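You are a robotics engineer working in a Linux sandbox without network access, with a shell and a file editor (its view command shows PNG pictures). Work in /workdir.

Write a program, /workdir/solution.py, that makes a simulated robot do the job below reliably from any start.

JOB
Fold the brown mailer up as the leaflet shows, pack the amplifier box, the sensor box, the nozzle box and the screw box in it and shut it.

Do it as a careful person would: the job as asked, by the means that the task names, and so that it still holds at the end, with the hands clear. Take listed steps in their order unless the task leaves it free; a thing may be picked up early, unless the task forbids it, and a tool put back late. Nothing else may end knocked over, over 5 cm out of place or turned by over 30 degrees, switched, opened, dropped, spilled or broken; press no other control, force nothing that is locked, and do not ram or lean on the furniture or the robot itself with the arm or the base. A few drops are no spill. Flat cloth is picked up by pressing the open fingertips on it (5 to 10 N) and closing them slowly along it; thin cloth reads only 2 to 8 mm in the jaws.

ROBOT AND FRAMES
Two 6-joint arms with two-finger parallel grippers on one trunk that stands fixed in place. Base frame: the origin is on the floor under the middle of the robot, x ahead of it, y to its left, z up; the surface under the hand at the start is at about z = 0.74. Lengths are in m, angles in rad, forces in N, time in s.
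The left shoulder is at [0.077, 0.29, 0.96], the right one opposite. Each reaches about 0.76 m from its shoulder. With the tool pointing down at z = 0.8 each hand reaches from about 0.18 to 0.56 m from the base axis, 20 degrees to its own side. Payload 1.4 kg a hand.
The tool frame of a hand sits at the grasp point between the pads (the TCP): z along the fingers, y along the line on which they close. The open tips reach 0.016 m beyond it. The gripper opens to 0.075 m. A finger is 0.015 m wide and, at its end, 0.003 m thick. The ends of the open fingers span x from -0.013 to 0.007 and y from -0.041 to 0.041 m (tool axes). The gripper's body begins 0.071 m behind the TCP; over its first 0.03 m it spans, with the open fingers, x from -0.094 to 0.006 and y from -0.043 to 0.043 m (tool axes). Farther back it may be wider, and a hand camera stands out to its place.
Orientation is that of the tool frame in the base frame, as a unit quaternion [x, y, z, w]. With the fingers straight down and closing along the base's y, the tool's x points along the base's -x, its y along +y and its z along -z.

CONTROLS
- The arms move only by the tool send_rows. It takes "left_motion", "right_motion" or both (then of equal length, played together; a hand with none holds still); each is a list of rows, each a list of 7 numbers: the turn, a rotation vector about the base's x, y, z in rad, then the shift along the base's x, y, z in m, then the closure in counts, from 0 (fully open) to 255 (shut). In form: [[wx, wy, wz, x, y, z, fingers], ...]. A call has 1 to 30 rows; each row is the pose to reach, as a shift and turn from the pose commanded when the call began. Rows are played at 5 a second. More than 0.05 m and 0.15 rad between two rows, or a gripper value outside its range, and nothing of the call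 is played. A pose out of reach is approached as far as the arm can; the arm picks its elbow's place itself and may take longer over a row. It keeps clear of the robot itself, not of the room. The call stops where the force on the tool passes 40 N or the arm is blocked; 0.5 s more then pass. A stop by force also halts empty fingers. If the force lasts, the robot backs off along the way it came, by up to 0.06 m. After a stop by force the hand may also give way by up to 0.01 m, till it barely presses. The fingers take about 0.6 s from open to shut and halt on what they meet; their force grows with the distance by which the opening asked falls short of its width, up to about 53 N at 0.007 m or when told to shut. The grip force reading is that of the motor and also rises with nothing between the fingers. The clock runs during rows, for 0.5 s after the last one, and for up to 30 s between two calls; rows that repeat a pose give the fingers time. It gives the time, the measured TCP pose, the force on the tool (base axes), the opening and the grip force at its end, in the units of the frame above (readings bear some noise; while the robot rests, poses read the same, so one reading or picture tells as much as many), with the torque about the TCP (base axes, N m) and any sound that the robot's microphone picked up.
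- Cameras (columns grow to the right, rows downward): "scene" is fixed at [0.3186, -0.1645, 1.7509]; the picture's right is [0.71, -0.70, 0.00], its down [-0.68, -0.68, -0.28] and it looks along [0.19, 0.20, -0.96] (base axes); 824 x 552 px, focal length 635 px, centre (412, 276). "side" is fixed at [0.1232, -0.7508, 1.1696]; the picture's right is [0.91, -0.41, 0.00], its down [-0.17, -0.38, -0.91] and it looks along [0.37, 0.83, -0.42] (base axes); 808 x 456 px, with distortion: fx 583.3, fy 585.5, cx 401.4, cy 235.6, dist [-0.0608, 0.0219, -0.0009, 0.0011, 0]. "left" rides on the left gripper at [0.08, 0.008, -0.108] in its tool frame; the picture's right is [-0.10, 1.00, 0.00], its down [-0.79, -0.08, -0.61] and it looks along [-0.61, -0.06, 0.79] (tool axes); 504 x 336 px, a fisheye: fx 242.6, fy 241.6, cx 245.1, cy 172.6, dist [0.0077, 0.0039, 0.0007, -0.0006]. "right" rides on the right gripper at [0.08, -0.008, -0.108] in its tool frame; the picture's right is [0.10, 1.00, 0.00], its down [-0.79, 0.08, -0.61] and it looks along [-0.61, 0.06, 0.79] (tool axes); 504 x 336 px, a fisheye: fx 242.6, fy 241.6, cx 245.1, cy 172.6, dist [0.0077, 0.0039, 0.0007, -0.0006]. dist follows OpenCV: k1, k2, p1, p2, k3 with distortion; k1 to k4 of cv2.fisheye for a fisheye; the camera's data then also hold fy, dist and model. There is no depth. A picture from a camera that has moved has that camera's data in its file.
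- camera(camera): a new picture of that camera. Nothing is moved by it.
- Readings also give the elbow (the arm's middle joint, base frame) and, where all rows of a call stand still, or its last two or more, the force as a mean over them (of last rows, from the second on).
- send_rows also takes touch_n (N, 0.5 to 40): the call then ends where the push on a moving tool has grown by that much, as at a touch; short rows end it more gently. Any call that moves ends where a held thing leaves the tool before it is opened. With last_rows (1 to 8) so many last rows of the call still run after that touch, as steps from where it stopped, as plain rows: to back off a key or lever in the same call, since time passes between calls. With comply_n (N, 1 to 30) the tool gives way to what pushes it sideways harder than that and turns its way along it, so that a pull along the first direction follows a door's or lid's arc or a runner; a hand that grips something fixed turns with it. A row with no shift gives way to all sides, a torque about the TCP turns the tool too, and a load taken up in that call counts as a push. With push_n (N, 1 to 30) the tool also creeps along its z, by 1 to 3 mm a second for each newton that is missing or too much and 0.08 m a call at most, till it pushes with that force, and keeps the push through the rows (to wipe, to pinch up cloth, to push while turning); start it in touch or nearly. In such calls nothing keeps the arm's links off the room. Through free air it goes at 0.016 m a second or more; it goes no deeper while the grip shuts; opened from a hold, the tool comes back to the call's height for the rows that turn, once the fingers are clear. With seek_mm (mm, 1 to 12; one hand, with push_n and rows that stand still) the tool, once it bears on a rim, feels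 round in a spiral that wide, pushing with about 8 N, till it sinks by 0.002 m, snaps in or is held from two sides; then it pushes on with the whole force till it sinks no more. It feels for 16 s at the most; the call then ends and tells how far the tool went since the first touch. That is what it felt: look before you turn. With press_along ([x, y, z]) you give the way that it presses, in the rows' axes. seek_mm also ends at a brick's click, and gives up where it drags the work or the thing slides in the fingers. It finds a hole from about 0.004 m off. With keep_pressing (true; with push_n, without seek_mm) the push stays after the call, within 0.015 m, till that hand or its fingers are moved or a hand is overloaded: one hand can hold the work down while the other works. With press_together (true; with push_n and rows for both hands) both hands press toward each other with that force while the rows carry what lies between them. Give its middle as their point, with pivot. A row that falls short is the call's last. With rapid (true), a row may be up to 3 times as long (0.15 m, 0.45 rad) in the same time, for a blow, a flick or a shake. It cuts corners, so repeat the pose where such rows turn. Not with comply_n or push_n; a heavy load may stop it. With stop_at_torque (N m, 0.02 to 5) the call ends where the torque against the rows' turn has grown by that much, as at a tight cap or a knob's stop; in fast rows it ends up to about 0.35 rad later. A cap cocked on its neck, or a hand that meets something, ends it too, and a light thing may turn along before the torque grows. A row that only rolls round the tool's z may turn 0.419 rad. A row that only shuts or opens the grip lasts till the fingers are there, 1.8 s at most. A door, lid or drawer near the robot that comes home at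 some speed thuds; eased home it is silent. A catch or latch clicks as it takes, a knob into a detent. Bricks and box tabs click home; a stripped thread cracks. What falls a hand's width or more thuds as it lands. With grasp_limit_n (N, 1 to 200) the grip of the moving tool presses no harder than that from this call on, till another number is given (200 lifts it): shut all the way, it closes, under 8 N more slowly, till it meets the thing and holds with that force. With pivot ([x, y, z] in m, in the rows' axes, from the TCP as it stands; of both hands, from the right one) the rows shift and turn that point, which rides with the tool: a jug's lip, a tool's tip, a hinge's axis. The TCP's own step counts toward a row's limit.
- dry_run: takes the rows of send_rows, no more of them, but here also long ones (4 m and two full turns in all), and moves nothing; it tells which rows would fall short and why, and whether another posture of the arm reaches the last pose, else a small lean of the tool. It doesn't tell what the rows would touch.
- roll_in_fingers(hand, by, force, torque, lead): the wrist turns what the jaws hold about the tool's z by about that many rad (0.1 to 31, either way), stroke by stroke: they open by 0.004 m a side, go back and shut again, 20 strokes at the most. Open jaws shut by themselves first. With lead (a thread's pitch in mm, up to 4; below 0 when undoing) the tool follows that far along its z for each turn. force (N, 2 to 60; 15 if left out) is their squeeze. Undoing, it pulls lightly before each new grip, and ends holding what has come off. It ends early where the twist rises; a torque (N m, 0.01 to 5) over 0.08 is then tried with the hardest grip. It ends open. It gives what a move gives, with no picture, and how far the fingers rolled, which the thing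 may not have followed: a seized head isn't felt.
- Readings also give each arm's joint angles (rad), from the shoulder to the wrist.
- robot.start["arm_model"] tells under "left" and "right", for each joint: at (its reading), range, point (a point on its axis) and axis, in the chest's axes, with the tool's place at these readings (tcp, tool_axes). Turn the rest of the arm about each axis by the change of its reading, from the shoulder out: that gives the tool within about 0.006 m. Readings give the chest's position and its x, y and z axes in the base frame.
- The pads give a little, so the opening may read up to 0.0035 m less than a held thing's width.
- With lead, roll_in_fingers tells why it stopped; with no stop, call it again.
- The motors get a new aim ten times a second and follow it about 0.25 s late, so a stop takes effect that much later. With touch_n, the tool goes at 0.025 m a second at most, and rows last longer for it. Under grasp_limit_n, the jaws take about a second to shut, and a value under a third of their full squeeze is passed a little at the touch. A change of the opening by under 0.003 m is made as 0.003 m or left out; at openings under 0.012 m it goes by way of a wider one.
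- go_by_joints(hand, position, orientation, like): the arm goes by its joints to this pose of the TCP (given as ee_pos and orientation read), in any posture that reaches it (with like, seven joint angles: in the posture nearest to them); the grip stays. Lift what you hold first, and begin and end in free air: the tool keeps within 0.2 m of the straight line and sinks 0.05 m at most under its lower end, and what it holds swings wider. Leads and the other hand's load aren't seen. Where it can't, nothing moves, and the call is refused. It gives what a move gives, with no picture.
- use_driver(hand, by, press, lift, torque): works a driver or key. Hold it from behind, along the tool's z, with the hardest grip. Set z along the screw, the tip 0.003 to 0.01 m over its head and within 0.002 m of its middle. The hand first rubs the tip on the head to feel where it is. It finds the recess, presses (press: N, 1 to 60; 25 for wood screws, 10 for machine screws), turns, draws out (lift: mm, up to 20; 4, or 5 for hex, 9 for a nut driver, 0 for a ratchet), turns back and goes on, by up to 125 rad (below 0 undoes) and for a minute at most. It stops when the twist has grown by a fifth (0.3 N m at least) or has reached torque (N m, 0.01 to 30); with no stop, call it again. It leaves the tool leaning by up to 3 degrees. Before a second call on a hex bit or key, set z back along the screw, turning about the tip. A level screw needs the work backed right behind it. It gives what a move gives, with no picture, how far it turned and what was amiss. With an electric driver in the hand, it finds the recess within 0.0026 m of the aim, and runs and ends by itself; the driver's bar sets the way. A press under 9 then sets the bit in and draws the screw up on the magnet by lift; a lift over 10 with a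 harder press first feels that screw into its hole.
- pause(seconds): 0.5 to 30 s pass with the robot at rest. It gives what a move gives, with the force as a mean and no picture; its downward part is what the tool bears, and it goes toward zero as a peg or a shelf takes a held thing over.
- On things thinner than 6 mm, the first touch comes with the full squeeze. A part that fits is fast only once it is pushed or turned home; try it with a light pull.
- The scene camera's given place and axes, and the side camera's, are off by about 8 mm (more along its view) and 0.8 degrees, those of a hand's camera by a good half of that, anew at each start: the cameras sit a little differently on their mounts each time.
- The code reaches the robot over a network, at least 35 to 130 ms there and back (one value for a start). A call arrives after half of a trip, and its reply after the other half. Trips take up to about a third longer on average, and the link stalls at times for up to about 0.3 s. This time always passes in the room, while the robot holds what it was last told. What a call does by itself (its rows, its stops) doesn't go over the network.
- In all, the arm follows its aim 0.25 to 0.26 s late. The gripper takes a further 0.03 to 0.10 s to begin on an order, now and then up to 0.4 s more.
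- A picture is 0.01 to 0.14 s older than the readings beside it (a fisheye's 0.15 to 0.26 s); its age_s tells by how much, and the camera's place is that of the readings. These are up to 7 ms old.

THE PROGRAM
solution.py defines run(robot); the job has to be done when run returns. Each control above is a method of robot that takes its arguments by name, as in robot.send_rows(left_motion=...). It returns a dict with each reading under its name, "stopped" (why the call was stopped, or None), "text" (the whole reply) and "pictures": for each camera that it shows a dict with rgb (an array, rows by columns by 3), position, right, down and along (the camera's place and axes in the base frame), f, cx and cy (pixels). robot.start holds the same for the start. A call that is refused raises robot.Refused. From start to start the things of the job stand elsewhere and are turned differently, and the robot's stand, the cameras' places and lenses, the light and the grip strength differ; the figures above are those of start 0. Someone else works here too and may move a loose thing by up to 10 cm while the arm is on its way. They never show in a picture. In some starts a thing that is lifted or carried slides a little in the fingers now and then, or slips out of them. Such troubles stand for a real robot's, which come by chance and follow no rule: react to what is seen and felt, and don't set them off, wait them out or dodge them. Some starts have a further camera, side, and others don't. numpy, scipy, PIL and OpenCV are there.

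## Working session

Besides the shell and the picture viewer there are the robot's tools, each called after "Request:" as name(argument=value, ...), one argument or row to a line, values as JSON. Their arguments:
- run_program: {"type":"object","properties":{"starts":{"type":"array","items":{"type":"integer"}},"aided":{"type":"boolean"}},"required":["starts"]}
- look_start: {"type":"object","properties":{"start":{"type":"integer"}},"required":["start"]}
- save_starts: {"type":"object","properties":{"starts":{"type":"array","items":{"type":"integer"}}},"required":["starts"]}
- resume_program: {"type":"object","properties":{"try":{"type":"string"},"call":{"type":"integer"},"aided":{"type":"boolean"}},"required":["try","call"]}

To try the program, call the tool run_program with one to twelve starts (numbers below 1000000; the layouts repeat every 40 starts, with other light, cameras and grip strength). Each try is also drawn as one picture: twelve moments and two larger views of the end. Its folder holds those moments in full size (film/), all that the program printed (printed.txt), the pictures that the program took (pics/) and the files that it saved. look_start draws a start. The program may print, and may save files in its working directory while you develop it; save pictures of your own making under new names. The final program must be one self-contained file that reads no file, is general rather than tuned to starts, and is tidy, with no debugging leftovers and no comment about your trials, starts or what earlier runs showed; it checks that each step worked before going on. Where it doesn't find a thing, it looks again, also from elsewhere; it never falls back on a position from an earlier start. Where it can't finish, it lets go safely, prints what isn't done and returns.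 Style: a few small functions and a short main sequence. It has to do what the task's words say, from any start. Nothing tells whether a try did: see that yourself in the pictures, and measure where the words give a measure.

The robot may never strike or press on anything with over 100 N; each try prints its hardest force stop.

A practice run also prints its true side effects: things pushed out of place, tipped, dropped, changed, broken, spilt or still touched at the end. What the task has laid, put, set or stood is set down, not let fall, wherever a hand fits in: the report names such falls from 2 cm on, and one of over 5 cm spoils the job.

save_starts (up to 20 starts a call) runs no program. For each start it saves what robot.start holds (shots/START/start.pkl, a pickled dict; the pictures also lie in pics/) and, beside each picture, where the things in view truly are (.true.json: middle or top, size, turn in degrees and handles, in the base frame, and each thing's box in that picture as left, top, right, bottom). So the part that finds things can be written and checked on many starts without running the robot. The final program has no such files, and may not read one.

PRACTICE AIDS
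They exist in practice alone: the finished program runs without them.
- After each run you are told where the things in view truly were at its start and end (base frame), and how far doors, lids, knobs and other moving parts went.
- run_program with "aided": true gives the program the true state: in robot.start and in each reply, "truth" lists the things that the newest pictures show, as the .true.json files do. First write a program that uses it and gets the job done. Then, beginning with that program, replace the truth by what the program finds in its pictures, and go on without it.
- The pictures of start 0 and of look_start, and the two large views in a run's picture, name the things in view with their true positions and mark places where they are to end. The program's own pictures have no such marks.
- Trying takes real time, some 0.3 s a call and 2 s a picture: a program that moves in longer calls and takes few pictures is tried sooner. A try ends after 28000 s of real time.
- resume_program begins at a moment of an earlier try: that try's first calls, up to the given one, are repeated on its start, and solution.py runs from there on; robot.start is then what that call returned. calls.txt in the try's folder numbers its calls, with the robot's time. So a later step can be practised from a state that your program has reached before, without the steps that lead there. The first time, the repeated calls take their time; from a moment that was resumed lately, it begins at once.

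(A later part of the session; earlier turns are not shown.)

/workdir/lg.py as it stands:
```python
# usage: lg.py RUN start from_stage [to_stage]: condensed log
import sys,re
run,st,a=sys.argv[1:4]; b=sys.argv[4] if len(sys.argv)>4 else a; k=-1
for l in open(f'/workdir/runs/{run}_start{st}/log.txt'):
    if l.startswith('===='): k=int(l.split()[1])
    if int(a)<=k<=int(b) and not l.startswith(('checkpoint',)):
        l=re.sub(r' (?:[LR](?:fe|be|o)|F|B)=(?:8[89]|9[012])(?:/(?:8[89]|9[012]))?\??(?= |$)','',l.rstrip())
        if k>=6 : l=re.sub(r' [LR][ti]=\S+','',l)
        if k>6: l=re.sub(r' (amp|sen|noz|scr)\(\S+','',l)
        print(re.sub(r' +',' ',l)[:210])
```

```bash
cd /workdir && sed -n '1,/^def seat_wall/p' src/h_sides.py; for s in 11 16 7; do python3 lg.py 114 $s 5 6 | cut -c1-200 | head -32; done
```

```text
# ---------------------------------------------------------------- ears and side walls, lid away from the robot

def astride(mailer, side, inward, forward):
    """The attitude of a hand that comes from one side, with its closing line across the side wall."""
    return mailer.place[:3, :3] @ turn([-side * np.radians(inward), 0, 0]) @ attitude(0, forward, 0)


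def aside(mailer, T, side, v=230, z=170):
    """A pose moved out to one side of the mailer and up."""
    u = apply(inverse(mailer.place), T[:3, 3])[0]
    return pose(T[:3, :3], apply(mailer.place, [u, side * v * MM, z * MM]))


def hold_floor(hands, mailer, arm, opening):
    """Press on the floor with spread fingers, which also keep the front and back wall from leaning in."""
    T = at(mailer.place, 0, 24 * arm.side, 4, -90 * arm.side, 40, -90 * arm.side)
    hands.travel({arm: [(aside(mailer, T, arm.side), SHUT), above(back_off(T, 60), 70), above(T, 25)]})
    arm.way_out = [SLACK, above(T, 8), 0.02, above(back_off(T, 60), 70), aside(mailer, T, arm.side)]
    hands.move({arm: [above(T, 18), opening, *landing(T), 15 * DOWN]}, speed=0.07)


EAR_ARCS = {"front ear": [(-70, 90, 35, 90), (-30, 90, 35, 90), (15, 90, 35, 90), (60, 90, 38, 90), (95, 90, 42, 90),
                          (118, 90, 45, 85), (138, 90, 45, 80)],
            "back ear": [(-72, 0, 58, 90), (-30, 0, 58, 90), (15, 0, 58, 88), (60, 20, 56, 80), (95, 50, 54, 70),
                         (118, 72, 52, 63), (136, 82, 49, 59)]}


def fold_ear(hands, mailer, arm, name):
    side, ear = arm.side, (name, arm.side)
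    end = 1 if name == "back ear" else -1
    path = [touch(mailer.bent({ear: angle}), ear, (74 * end, 129 * side),
                  mailer.place[:3, :3] @ attitude(-yaw * side, lean, -toward * side), 2 * (angle > -50))
            for angle, yaw, lean, toward in EAR_ARCS[name]]
    first, last = shifted(path[0][0], along(mailer.place, 0.014 * end, 0.004 * side, 0)), path[3][0]
    hands.move({arm: [(aside(mailer, first, side, 210, 110), SHUT), aside(mailer, first, side, 170, 40), first]}, speed=0.15)
    hands.move({arm: path}, speed=0.08)
    hands.pause(15)
    hands.move({arm: [(path[-2][0], SLACK), path[-3][0], last]}, speed=0.06)
    hands.move({arm: [aside(mailer, last, side, 150, 45), aside(mailer, last, side, 200, 110)]}, speed=0.15)


def fold_ears(hands, mailer, arm):
    mailer, holder = Mailer(mailer.place, {"front": 82, "back": 82}), hands.other(arm)
    hold_floor(hands, mailer, holder, 0.071)
    for name in EAR_ARCS:
        fold_ear(hands, mailer, arm, name)
    leave(hands, holder)


def right_walls(hands, mailer, arm):
    """Push the front and the back wall up till their ears stand on the floor."""
    side = arm.side
    for wall, end, yaw, lean in (("front", -1, 90, 40), ("back", 1, 0, 68)):
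        R = mailer.place[:3, :3] @ attitude(-yaw * side, lean, -90 * side)
        ready, near, home = (touch(mailer.bent({wall: angle}), wall, (90 * end, 76 * side), R, force)
                             for angle, force in ((45, 0), (75, 0), (94, 4)))
        first = shifted(ready[0], along(mailer.place, 0.005 * end, 0, 0.008))
        hands.move({arm: [(aside(mailer, first, side, 200, 110), SHUT), aside(mailer, first, side, 140, 50), first]}, speed=0.15)
        hands.move({arm: [near, home, home[0], (first, SLACK)]}, speed=0.05)
        hands.move({arm: [aside(mailer, first, side, 140, 50), aside(mailer, first, side, 200, 110)]}, speed=0.15)


def rolled(mailer, side, outer, bend):
    return mailer.bent({("outer", side): outer, ("top", side): bend / 2, ("inner", side): bend / 2})


def lift_side(hands, mailer, arm):
    """Carry the side flap's edge up twice, so that it stays raised."""
    side = arm.side
    for top, squeeze, presses in ((38, 9.5, (4, 6, 9)), (46, 9, (3,))):
        shapes = [rolled(mailer, side, a - min(0.3 * a, 8), 2 * min(0.3 * a, 8)) for a in (0, 4, 9, 15, 22, 30, 38, 46) if a <= top]
        edge_lift(hands, arm, astride(mailer, side, 9, 16), shapes, ("inner", side), (-8, side * 214.5),
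                  mailer.point("floor", -8, side * 93, 1.5), squeeze, 0.045, presses=presses)


# The three creases' angles, how far from the last one the upper fingertip pushes, the opening,
# the hand's lean inward and forward, and the push.
HOOK = [(2, 0, 0, 66, 0, 52, 5, 0), (2, 0, 0, 40, 0, 54, 5, 0), (6, 0, 0, 18, 0, 56, 8, 0), (20, 3, 6, 18, 0, 58, 10, 2),
        (40, 5, 10, 18, 10, 58, 14, 2.5), (65, 5, 10, 18, 35, 58, 18, 3), (88, 8, 10, 18, 45, 58, 22, 4)]
TUCK = [(90, 25, 12, 18, 45, 56, 24, 8), (90, 50, 12, 18, 45, 48, 26, 8.5), (90, 75, 12, 18, 45, 35, 26, 9),
        (90, 95, 15, 19, 45, 22, 26, 9.5), (90, 92, 45, 24, 42, 8, 30, 5.5)]


def side_path(mailer, side, rows):
    path, inner = [], ("inner", side)
    for *angles, reach, opening, lean, forward, force in rows:
        shape = mailer.bent(dict(zip((("outer", side), ("top", side), inner), angles)))
        R = astride(mailer, side, lean, forward)
        tip = shape.point(inner, 0, side * (158 + reach))
        path.append((pose(R, tip + R[:, 1] * side * opening * MM / 2), opening * MM, force * shape.normal(inner)))
    return path


def tuck_side(hands, mailer, arm):
    """Roll the side flap over the ears. If the front or back wall is in its way, the other hand spreads them."""
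    path = side_path(mailer, arm.side, HOOK + TUCK)
    first = shifted(path[0][0], along(mailer.place, 0, 0.012 * arm.side, 0))
    hands.travel({arm: [(above(first, 40), SHUT), above(first, 12)]})
    hands.move({arm: path[:-2]}, speed=0.07)
    for spread in (0.04, 0.054, 0.064):
        hands.move({arm: [path[-3], *path[-3:]], hands.other(arm): [spread]}, speed=0.07)
        dbg(hands, 'tucked', (arm.name,))
        if tip_in(mailer, arm)[2] < 48:
            return
    raise Failed("the inner wall does not go in")


def seat_wall(hands, mailer, arm):
==== 5 roll_sides t 658 real 1228
 edge 4 3.000108456705075
 edge 3 4.854170471052983
[278] lifted: Ro=11 Rt=12 Ri=5 Rbe=84? lid=-23 flap=-1? | ([0.413, 0.0, 0.741], -1.0, 0)
 left tip [-1.3 25.1 2.1] goal [ 2.3 25.3 4. ] F [-1.5 4.9 20.6] w 39.8 g 0.1 rot 0.7
[282] tucked: Rt=77 Ri=16 lid=-23? flap=-1? | ([0.413, 0.0, 0.741], -1.0, 0)
 left tip [-0.9 25. 1.9] goal [ 2.3 25.3 4. ] F [-0.9 4.2 19.7] w 39.8 g 0.0 rot 0.6
 right tip [ -3.7 -91.3 55.4] goal [ 5.2 -88.4 40. ] F [-7. -5.1 22.4] w 42.4 g 0.1 rot 2.1
[284] tucked: Rt=76 Ri=17 lid=-23? flap=-1? | ([0.412, 0.0, 0.741], -1.0, 0)
 left tip [ 2.7 24.1 2.4] goal [ 3.3 25.3 4. ] F [ 1.5 3.3 19.3] w 53.6 g 0.1 rot 0.6
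 right tip [ -1.4 -92. 55.4] goal [ 6.2 -88.4 40. ] F [-8.8 -5.3 22.9] w 43.4 g 0.2 rot 2.0
[286] tucked: Rt=71 Ri=70 B=79 lid=-23? flap=-1? | ([0.412, 0.0, 0.741], 0.0, 0)
 left tip [ 7. 23.9 2.8] goal [ 3.8 25.3 4. ] F [ 0. 3.2 19.7] w 63.2 g 0.0 rot 0.8
 right tip [ -2.6 -94.8 42.5] goal [ 4.7 -88.5 40. ] F [-1.1 -0.2 9.3] w 43.7 g 2.3 rot 2.0
[289] pinched: Rt=69 Ri=111 B=80 lid=-23? flap=-1? | ([0.413, -0.001, 0.741], 0.0, 0)
 left tip [ 2.8 24. 2.3] goal [ 2.8 26.3 4. ] F [ 0.9 3.2 19.2] w 40.6 g 3.6 rot 1.1
[291] pressT 8.3: F=91.4 Ro=90.2 Rt=66.2 Ri=113.7 B=81.7 lid=-23? flap=-1? | ([0.413, -0.001, 0.741], 0.0, 0)
 left tip [ 2.8 24. 2.3] goal [ 2.8 26.3 4. ] F [ 0.9 3.2 19. ] w 40.3 g 3.6 rot 1.0
 right tip [ 37.9 -90. 8.6] goal [ 45.7 -87.4 16. ] F [ 0.6 0.7 24.2] w 8.6 g 30.2 rot 1.3
[294] pressT 7.5: F=91.2 Ro=90.0 Rt=71.5 Ri=108.7 B=82.3 lid=-23? flap=-1? | ([0.413, -0.002, 0.741], 0.0, 0)
 left tip [ 2.8 24.9 2.2] goal [ 2.8 27.3 4. ] F [ 0.9 3.1 19.4] w 40.3 g 2.6 rot 1.0
 right tip [ 38.5 -89. 8.9] goal [ 45.7 -86.4 16. ] F [-1. 0.3 22.6] w 8.8 g 15.8 rot 0.9
 TXT 295 ['heard: click, click']
[296] pressed: F=91.2 Ro=89.6 Rt=80.3 Ri=98.9 B=82.7 lid=-23? flap=-1? | ([0.413, -0.002, 0.741], 0.0, 0)
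 left tip [ 2.8 24.9 2.2] goal [ 2.8 27.3 4. ] F [ 0.7 3.2 19.8] w 40.3 g 2.0 rot 1.0
 right tip [ 38.7 -87.3 8. ] goal [ 45.7 -86.4 16. ] F [ 0.2 1.7 21.6] w 13.8 g 0.0 rot 0.6
[300] SEE q0.95 [416.5 -2.2] 0.5 err [ 3.5 -1.2] 0.5 lid=-22/-24? Rt=90/82? Ri=90/98?
 edge 4 0.009590645846516695
 edge 3 28.680313196679347
[310] lifted: Li=6 Lt=18 Lo=11 Rt=82 Ri=98 lid=-24 flap=-1? | ([0.413, -0.001, 0.741], 0.0, 0)
 right tip [ -0.8 -25.1 0.4] goal [ 3.7 -25.2 4. ] F [ 0.7 -4.1 20. ] w 40.0 g 0.0 rot 0.4
[314] tucked: Li=63 Lt=98 Rt=82 Ri=98 lid=-24? flap=-1? | ([0.413, -0.001, 0.741], 0.0, 0)
==== 5 roll_sides t 687 real 1337
 edge 4 0.9514211083247063
 edge 3 3.721926980510843
[280] lifted: Lbe=86 Lw=1? Ro=12 Ri=7 Rt=13 Rbe=86? lid=-23 flap=-2? | ([0.385, -0.002, 0.741], -2.0, 0)
 left tip [ 0.2 25.2 0.3] goal [ 4.9 27.5 4. ] F [ 0.5 3.7 18.7] w 39.9 g 0.0 rot 1.2
[284] tucked: Lbe=86 Lw=1? Ri=17 Rt=76 lid=-23? flap=-2? | ([0.385, -0.002, 0.741], -2.0, 0)
 left tip [ 0.5 25.3 0.1] goal [ 4.9 27.5 4. ] F [-0.9 3. 18.9] w 39.9 g 0.1 rot 1.1
 right tip [ 1.5 -88.9 57.1] goal [ 6.9 -86.3 40. ] F [-9.6 -8.7 22. ] w 41.6 g 0.1 rot 1.4
[286] tucked: Lbe=86 Lw=1? Ri=62 Rt=98 lid=-23? flap=-2? | ([0.386, -0.002, 0.741], -2.0, 0)
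 left tip [-2.4 24. 0.4] goal [ 3.9 27.5 4. ] F [ 0.7 3.5 18.3] w 53.6 g 0.0 rot 1.5
 right tip [ -1.4 -98.6 31.7] goal [ 5.9 -86.3 40. ] F [-3.8 -1.5 2.5] w 42.7 g 1.6 rot 2.6
[289] pinched: Lbe=86 Lw=1? Ri=110 Rt=70 lid=-23? flap=-2? | ([0.386, -0.002, 0.741], -1.0, 0)
 left tip [-0.6 24.1 0.1] goal [ 4.4 27.4 4. ] F [-0.2 3.3 18.7] w 40.3 g 0.4 rot 1.2
 TXT 290 ['heard: click, click']
[291] pressT 8.3: F=88.6 Lbe=86 B=91.2 Lw=1? Ro=89.6 Ri=95.4 Rt=85.1 lid=-23? flap=-2? | ([0.386, -0.002, 0.741], -1.0, 0)
 left tip [-0.6 23.9 0. ] goal [ 4.4 27.4 4. ] F [ 0.1 2.8 18.5] w 40.3 g 0.5 rot 1.3
 right tip [ 41.4 -90.2 11. ] goal [ 46.4 -86.6 16. ] F [ 0.7 0.3 22.8] w 9.5 g 7.0 rot 0.9
[293] pressed: F=88.6 Lbe=86 B=91.2 Lw=1? Ro=89.5 Ri=89.3 Rt=90.0 lid=-23? flap=-2? | ([0.386, -0.002, 0.741], -1.0, 0)
 left tip [-0.6 23.9 0. ] goal [ 4.4 27.4 4. ] F [-0.1 3.1 18.4] w 40.3 g 0.4 rot 1.3
 right tip [ 41.8 -88.5 10.6] goal [ 46.4 -86.6 16. ] F [ 1.2 1.3 21.6] w 14.3 g 0.0 rot 0.5
[297] SEE q0.94 [389.8 -0.7] -1.0 err [3.8 1.3] 0.0 lid=-20/-23? Lbe=90/86? Rt=90/90? Ri=90/89?
 edge 4 3.5740881877905264
 edge 3 6.5468227388325
[307] lifted: Lo=10 Lt=14 Li=3 Lbe=86? Ri=89 Rt=90 lid=-23? flap=-2? | ([0.386, -0.002, 0.741], -1.0, 0)
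 right tip [ -0.2 -22.9 2.8] goal [ 3.7 -22.6 4. ] F [-1.8 -5.8 21. ] w 39.9 g 0.1 rot 0.5
[311] tucked: Lt=98 Li=62 Ri=89 Rt=90? lid=-23? flap=-2? | ([0.386, -0.001, 0.741], -1.0, 0)
 left tip [ -5.9 100.1 31. ] goal [ 3.7 90.2 40. ] F [-3. 0.5 3.5] w 43.0 g 1.5 rot 2.6
 right tip [ 0.1 -24. 2.8] goal [ 3.7 -23.6 4. ] F [-0.9 -3.8 21.8] w 39.9 g 0.1 rot 0.3
[314] pinched: Lt=73 Li=107 Ri=89 Rt=90? lid=-23? flap=-2? | ([0.387, -0.001, 0.741], -1.0, 0)
 right tip [ -0.5 -23.8 2.8] goal [ 2.7 -23.6 4. ] F [-1.7 -4.5 21.2] w 39.9 g 0.0 rot 0.3
 TXT 315 ['heard: click, click']
[316] pressT 8.3: Lo=89.6 Lt=85.7 Li=94.8 F=89.4 B=91.1? Ro=89.5 Ri=89.4 Rt=90.0? lid=-23? flap=-2? | ([0.387, -0.001, 0.741], -1.0, 0)
==== 5 roll_sides t 599 real 1130
 edge 4 1.738918983521258
 edge 3 26.158909945342238
[260] lifted: flap=-2? lid=-22 Lfe=94 Rt=14 Ro=12 Ri=7 | ([0.408, -0.002, 0.741], 2.0, 0)
 left tip [-6.4 26.1 1.5] goal [-1.1 27.2 4. ] F [-1.8 4.5 19.1] w 39.9 g 0.2 rot 0.5
[264] tucked: flap=-2? lid=-22? Lfe=94 Rt=72 Ri=98 | ([0.408, -0.003, 0.741], 2.0, 0)
 left tip [-6. 27. 1.2] goal [-1.1 28.2 4. ] F [-1.2 4.5 19.3] w 39.9 g 0.0 rot 0.6
 right tip [ -10.9 -101.7 28.1] goal [ -1. -85.6 40. ] F [-4.1 -2.3 2.7] w 42.1 g 1.2 rot 3.9
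[267] pinched: flap=-2? lid=-22? Lfe=94 Rt=68 Ri=112 | ([0.408, -0.003, 0.741], 2.0, 0)
 left tip [-5.9 26.8 1.2] goal [-1.1 28.2 4. ] F [-1. 4.3 19.6] w 39.9 g 0.1 rot 0.5
 TXT 268 ['heard: click, click']
[269] pressT 8.3: flap=-2? lid=-22? B=91.3 Lfe=94 Rt=80.9 Ro=90.2 Ri=99.5 F=91.3 | ([0.408, -0.003, 0.741], 2.0, 0)
 left tip [-5.7 26.6 1.1] goal [-1.1 28.2 4. ] F [-0.6 4.1 19.1] w 39.9 g 0.1 rot 0.5
 right tip [ 36.7 -90.7 10.5] goal [ 41. -85.8 16. ] F [-1.9 -0.7 25.1] w 9.2 g 9.0 rot 1.0
[271] pressed: flap=-2? lid=-22? B=91.3 Lfe=94 Rt=91.1 Ro=89.6 Ri=89.2 F=91.3 | ([0.408, -0.003, 0.741], 2.0, 0)
 left tip [-5.7 26.6 1.1] goal [-1.1 28.2 4. ] F [-1. 4.2 19.4] w 39.9 g 0.2 rot 0.5
 right tip [ 37.6 -89.4 10.6] goal [ 41. -85.8 16. ] F [-1.5 -0.5 24.2] w 14.2 g 0.1 rot 1.1
[275] SEE q0.98 [409.6 -2.7] 2.1 err [1.6 1.3] 0.1 B=95/91? lid=-27/-22? Lfe=90/94? Rt=90/90? Ri=90/89?
 edge 4 2.94099112337338
 edge 3 5.700290252808063
[285] lifted: flap=-2? lid=-22? Lt=14 Li=5 Lo=12 Lfe=94? Rt=90 Ri=89 | ([0.408, -0.003, 0.741], 2.0, 0)
 right tip [ -1.8 -25.3 2.9] goal [ 1.7 -23.7 4. ] F [-0.1 -4.6 21.1] w 40.0 g 0.1 rot 0.5
[289] tucked: flap=-2? lid=-22? Lt=98 Li=63 Rt=90? Ri=89 | ([0.408, -0.003, 0.741], 2.0, 0)
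 left tip [ -6.5 101.8 30.5] goal [ 1.5 90.1 40. ] F [-3.6 1.5 3.6] w 42.7 g 1.0 rot 2.4
 right tip [ -1.8 -24.5 3. ] goal [ 1.7 -23.7 4. ] F [-0.6 -4.8 21.7] w 40.0 g 0.1 rot 0.6
[292] pinched: flap=-2? lid=-22? Lt=69 Li=111 Rt=90? Ri=89 | ([0.409, -0.003, 0.741], 2.0, 0)
 right tip [ -2.3 -24.4 3. ] goal [ 0.7 -23.7 4. ] F [-0.9 -4.5 21.7] w 40.0 g 0.1 rot 0.4
 TXT 293 ['heard: click, click']
[294] pressT 8.3: flap=-2? lid=-22? B=91.0 Lt=81.2 Li=99.2 Lo=89.7 Rt=90.0? Ro=89.5 Ri=89.3 F=91.2? | ([0.409, -0.003, 0.741], 2.0, 0)
 left tip [37.8 94.4 10.3] goal [42.5 90.4 16. ] F [ 1.2 -1. 22.1] w 9.3 g 9.7 rot 0.7
 right tip [ -2.2 -24.3 3. ] goal [ 0.7 -23.7 4. ] F [-0.8 -4.5 21.1] w 40.0 g 0.1 rot 0.5
[296] pressed: flap=-2? lid=-22? B=90.9 Lt=90.1 Li=89.4 Lo=89.5 Rt=90.0? Ro=89.5 Ri=89.3 F=91.2? | ([0.409, -0.002, 0.741], 2.0, 0)
```

```bash
cd /workdir && for s in 18 3; do python3 lg.py 114 $s 5 6 | grep -E "press|click|SEE" | cut -c1-130 | head -14; done; for s in 11 18 3; do grep -E "^\[" runs/114_start$s/log.txt | grep -oE "Rt=[0-9./]+" | tail -1; done
```

```text
[289] pressT 8.3: Ri=109.8 Rt=70.3 Ro=90.3 F=91.2 B=82.2 lid=-25? flap=-3? | ([0.401, -0.012, 0.741], 1.0, 0)
 TXT 291 ['heard: click, click']
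[292] pressT 7.5: Ri=99.0 Rt=81.4 Ro=90.4 F=91.2 B=88.0 lid=-25? flap=-3? | ([0.401, -0.012, 0.741], 1.0, 0)
[294] pressed: Ri=96.8 Rt=82.4 Ro=89.5 F=91.2 B=88.0 lid=-25? flap=-3? | ([0.401, -0.012, 0.741], 1.0, 0)
[300] SEE q0.97 [399.7 -13.4] 2.0 err [ 1.7 -2.4] 0.0 lid=-24/-24? Rt=90/83? Ri=90/97?
 TXT 318 ['heard: click, click']
[319] pressT 8.3: Ri=96.7 Rt=82.5? Ro=89.6 Lo=90.0 Lt=81.6 F=91.1? Li=98.8 B=89.2 lid=-24? flap=-3? | ([0.399, -0.01, 0.741], 2.0,
[321] pressed: Ri=96.7 Rt=82.5? Ro=89.6 Lo=89.5 Lt=90.5 F=91.1? Li=88.9 B=89.2 lid=-24? flap=-3? | ([0.399, -0.01, 0.741], 2.0, 0)
[325] SEE q0.97 [400.8 -11.9] 1.3 err [ 1.8 -1.9] -0.7 lid=-28/-24? Lt=90/90? Rt=90/82? Li=90/89? Ri=90/97?
[340] SEE q0.97 [400.6 -11.9] 1.3 err [ 1.6 -1.9] -0.7 lid=-26/-24? amp(4,37,12,-2,t0)
[356] SEE q0.97 [400.5 -11.1] 1.3 err [ 1.5 -2.1] 0.3 lid=-26/-25? amp(8,56,12,-3,t0) sen(25,-1,12,89,t0)
[372] SEE q0.99 [398.6 -15.1] 2.8 err [ 0.6 -2.1] -0.2 lid=-26/-25? amp(9,56,12,-4,t0) sen(27,6,12,84,t0) noz(1,-48,12,-2,t0)
[388] SEE q0.99 [400.6 -15.1] 2.5 err [ 2.6 -2.1] -0.5 lid=-24/-25? amp(9,56,12,-4,t0) sen(27,6,12,84,t0) noz(1,-51,12,2,t0) scr(-
[278] pressT 8.3: Ri=110.1 Rt=70.0 Ro=90.1 F=91.3 B=91.3 lid=-23? Lbe=87 flap=-1? | ([0.395, -0.004, 0.741], -2.0, 0)
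[281] pressT 7.5: Ri=110.1 Rt=69.9 Ro=90.3 F=91.3 B=91.3 lid=-23? Lbe=87 flap=-1? | ([0.395, -0.004, 0.741], -2.0, 0)
[285] pressT 8.8: Ri=110.4 Rt=69.7 Ro=90.2 F=91.3 B=91.3 lid=-23? Lbe=87 flap=-1? | ([0.396, -0.003, 0.741], -2.0, 0)
[288] pressT 6.8: Ri=109.8 Rt=70.3 Ro=90.4 F=91.3 B=91.3 lid=-23? Lbe=87 flap=-1? | ([0.396, -0.004, 0.741], -2.0, 0)
 TXT 289 ['heard: click, click']
[290] pressed: Ri=95.2 Rt=84.8 Ro=89.6 F=91.3 B=91.3 lid=-23? Lbe=87 flap=-1? | ([0.396, -0.004, 0.741], -2.0, 0)
[296] SEE q0.97 [398.5 -3.1] -1.0 err [ 2.5 -0.1] 1.0 lid=-17/-23? Lbe=90/87? Rt=90/85? Ri=90/95?
 TXT 315 ['heard: click, click']
[316] pressT 8.3: Ri=94.7 Rt=84.6? Ro=89.5 F=91.2? B=90.9 lid=-23? Li=97.5 Lt=82.9 Lo=89.7 flap=-1? | ([0.396, -0.002, 0.741], -1.
[318] pressed: Ri=94.7 Rt=84.6? Ro=89.5 F=91.2? B=90.8 lid=-23? Li=89.4 Lt=89.9 Lo=89.5 flap=-1? | ([0.396, -0.002, 0.741], -1.0, 
[322] SEE q0.97 [398.5 -3.1] -1.0 err [ 2.5 -1.1] 0.0 lid=-23/-23? Lt=90/90? Rt=90/84? Li=90/89? Ri=90/95?
[337] SEE q0.97 [398.5 -3.1] -1.0 err [ 2.5 -1.1] 1.0 lid=-23/-23? amp(2,36,12,1,t0)
[347] SEE q0.97 [398.5 -3.1] -1.0 err [ 2.5 -1.1] 1.0 lid=-23/-23? amp(2,36,12,1,t0)
[363] SEE q0.97 [398.6 2.9] -1.0 err [ 2.6 -1.1] 1.0 lid=-22/-23? amp(5,50,12,-1,t0) sen(28,-6,12,-89,t0)
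Rt=90/81
Rt=90/81
Rt=90/84
```

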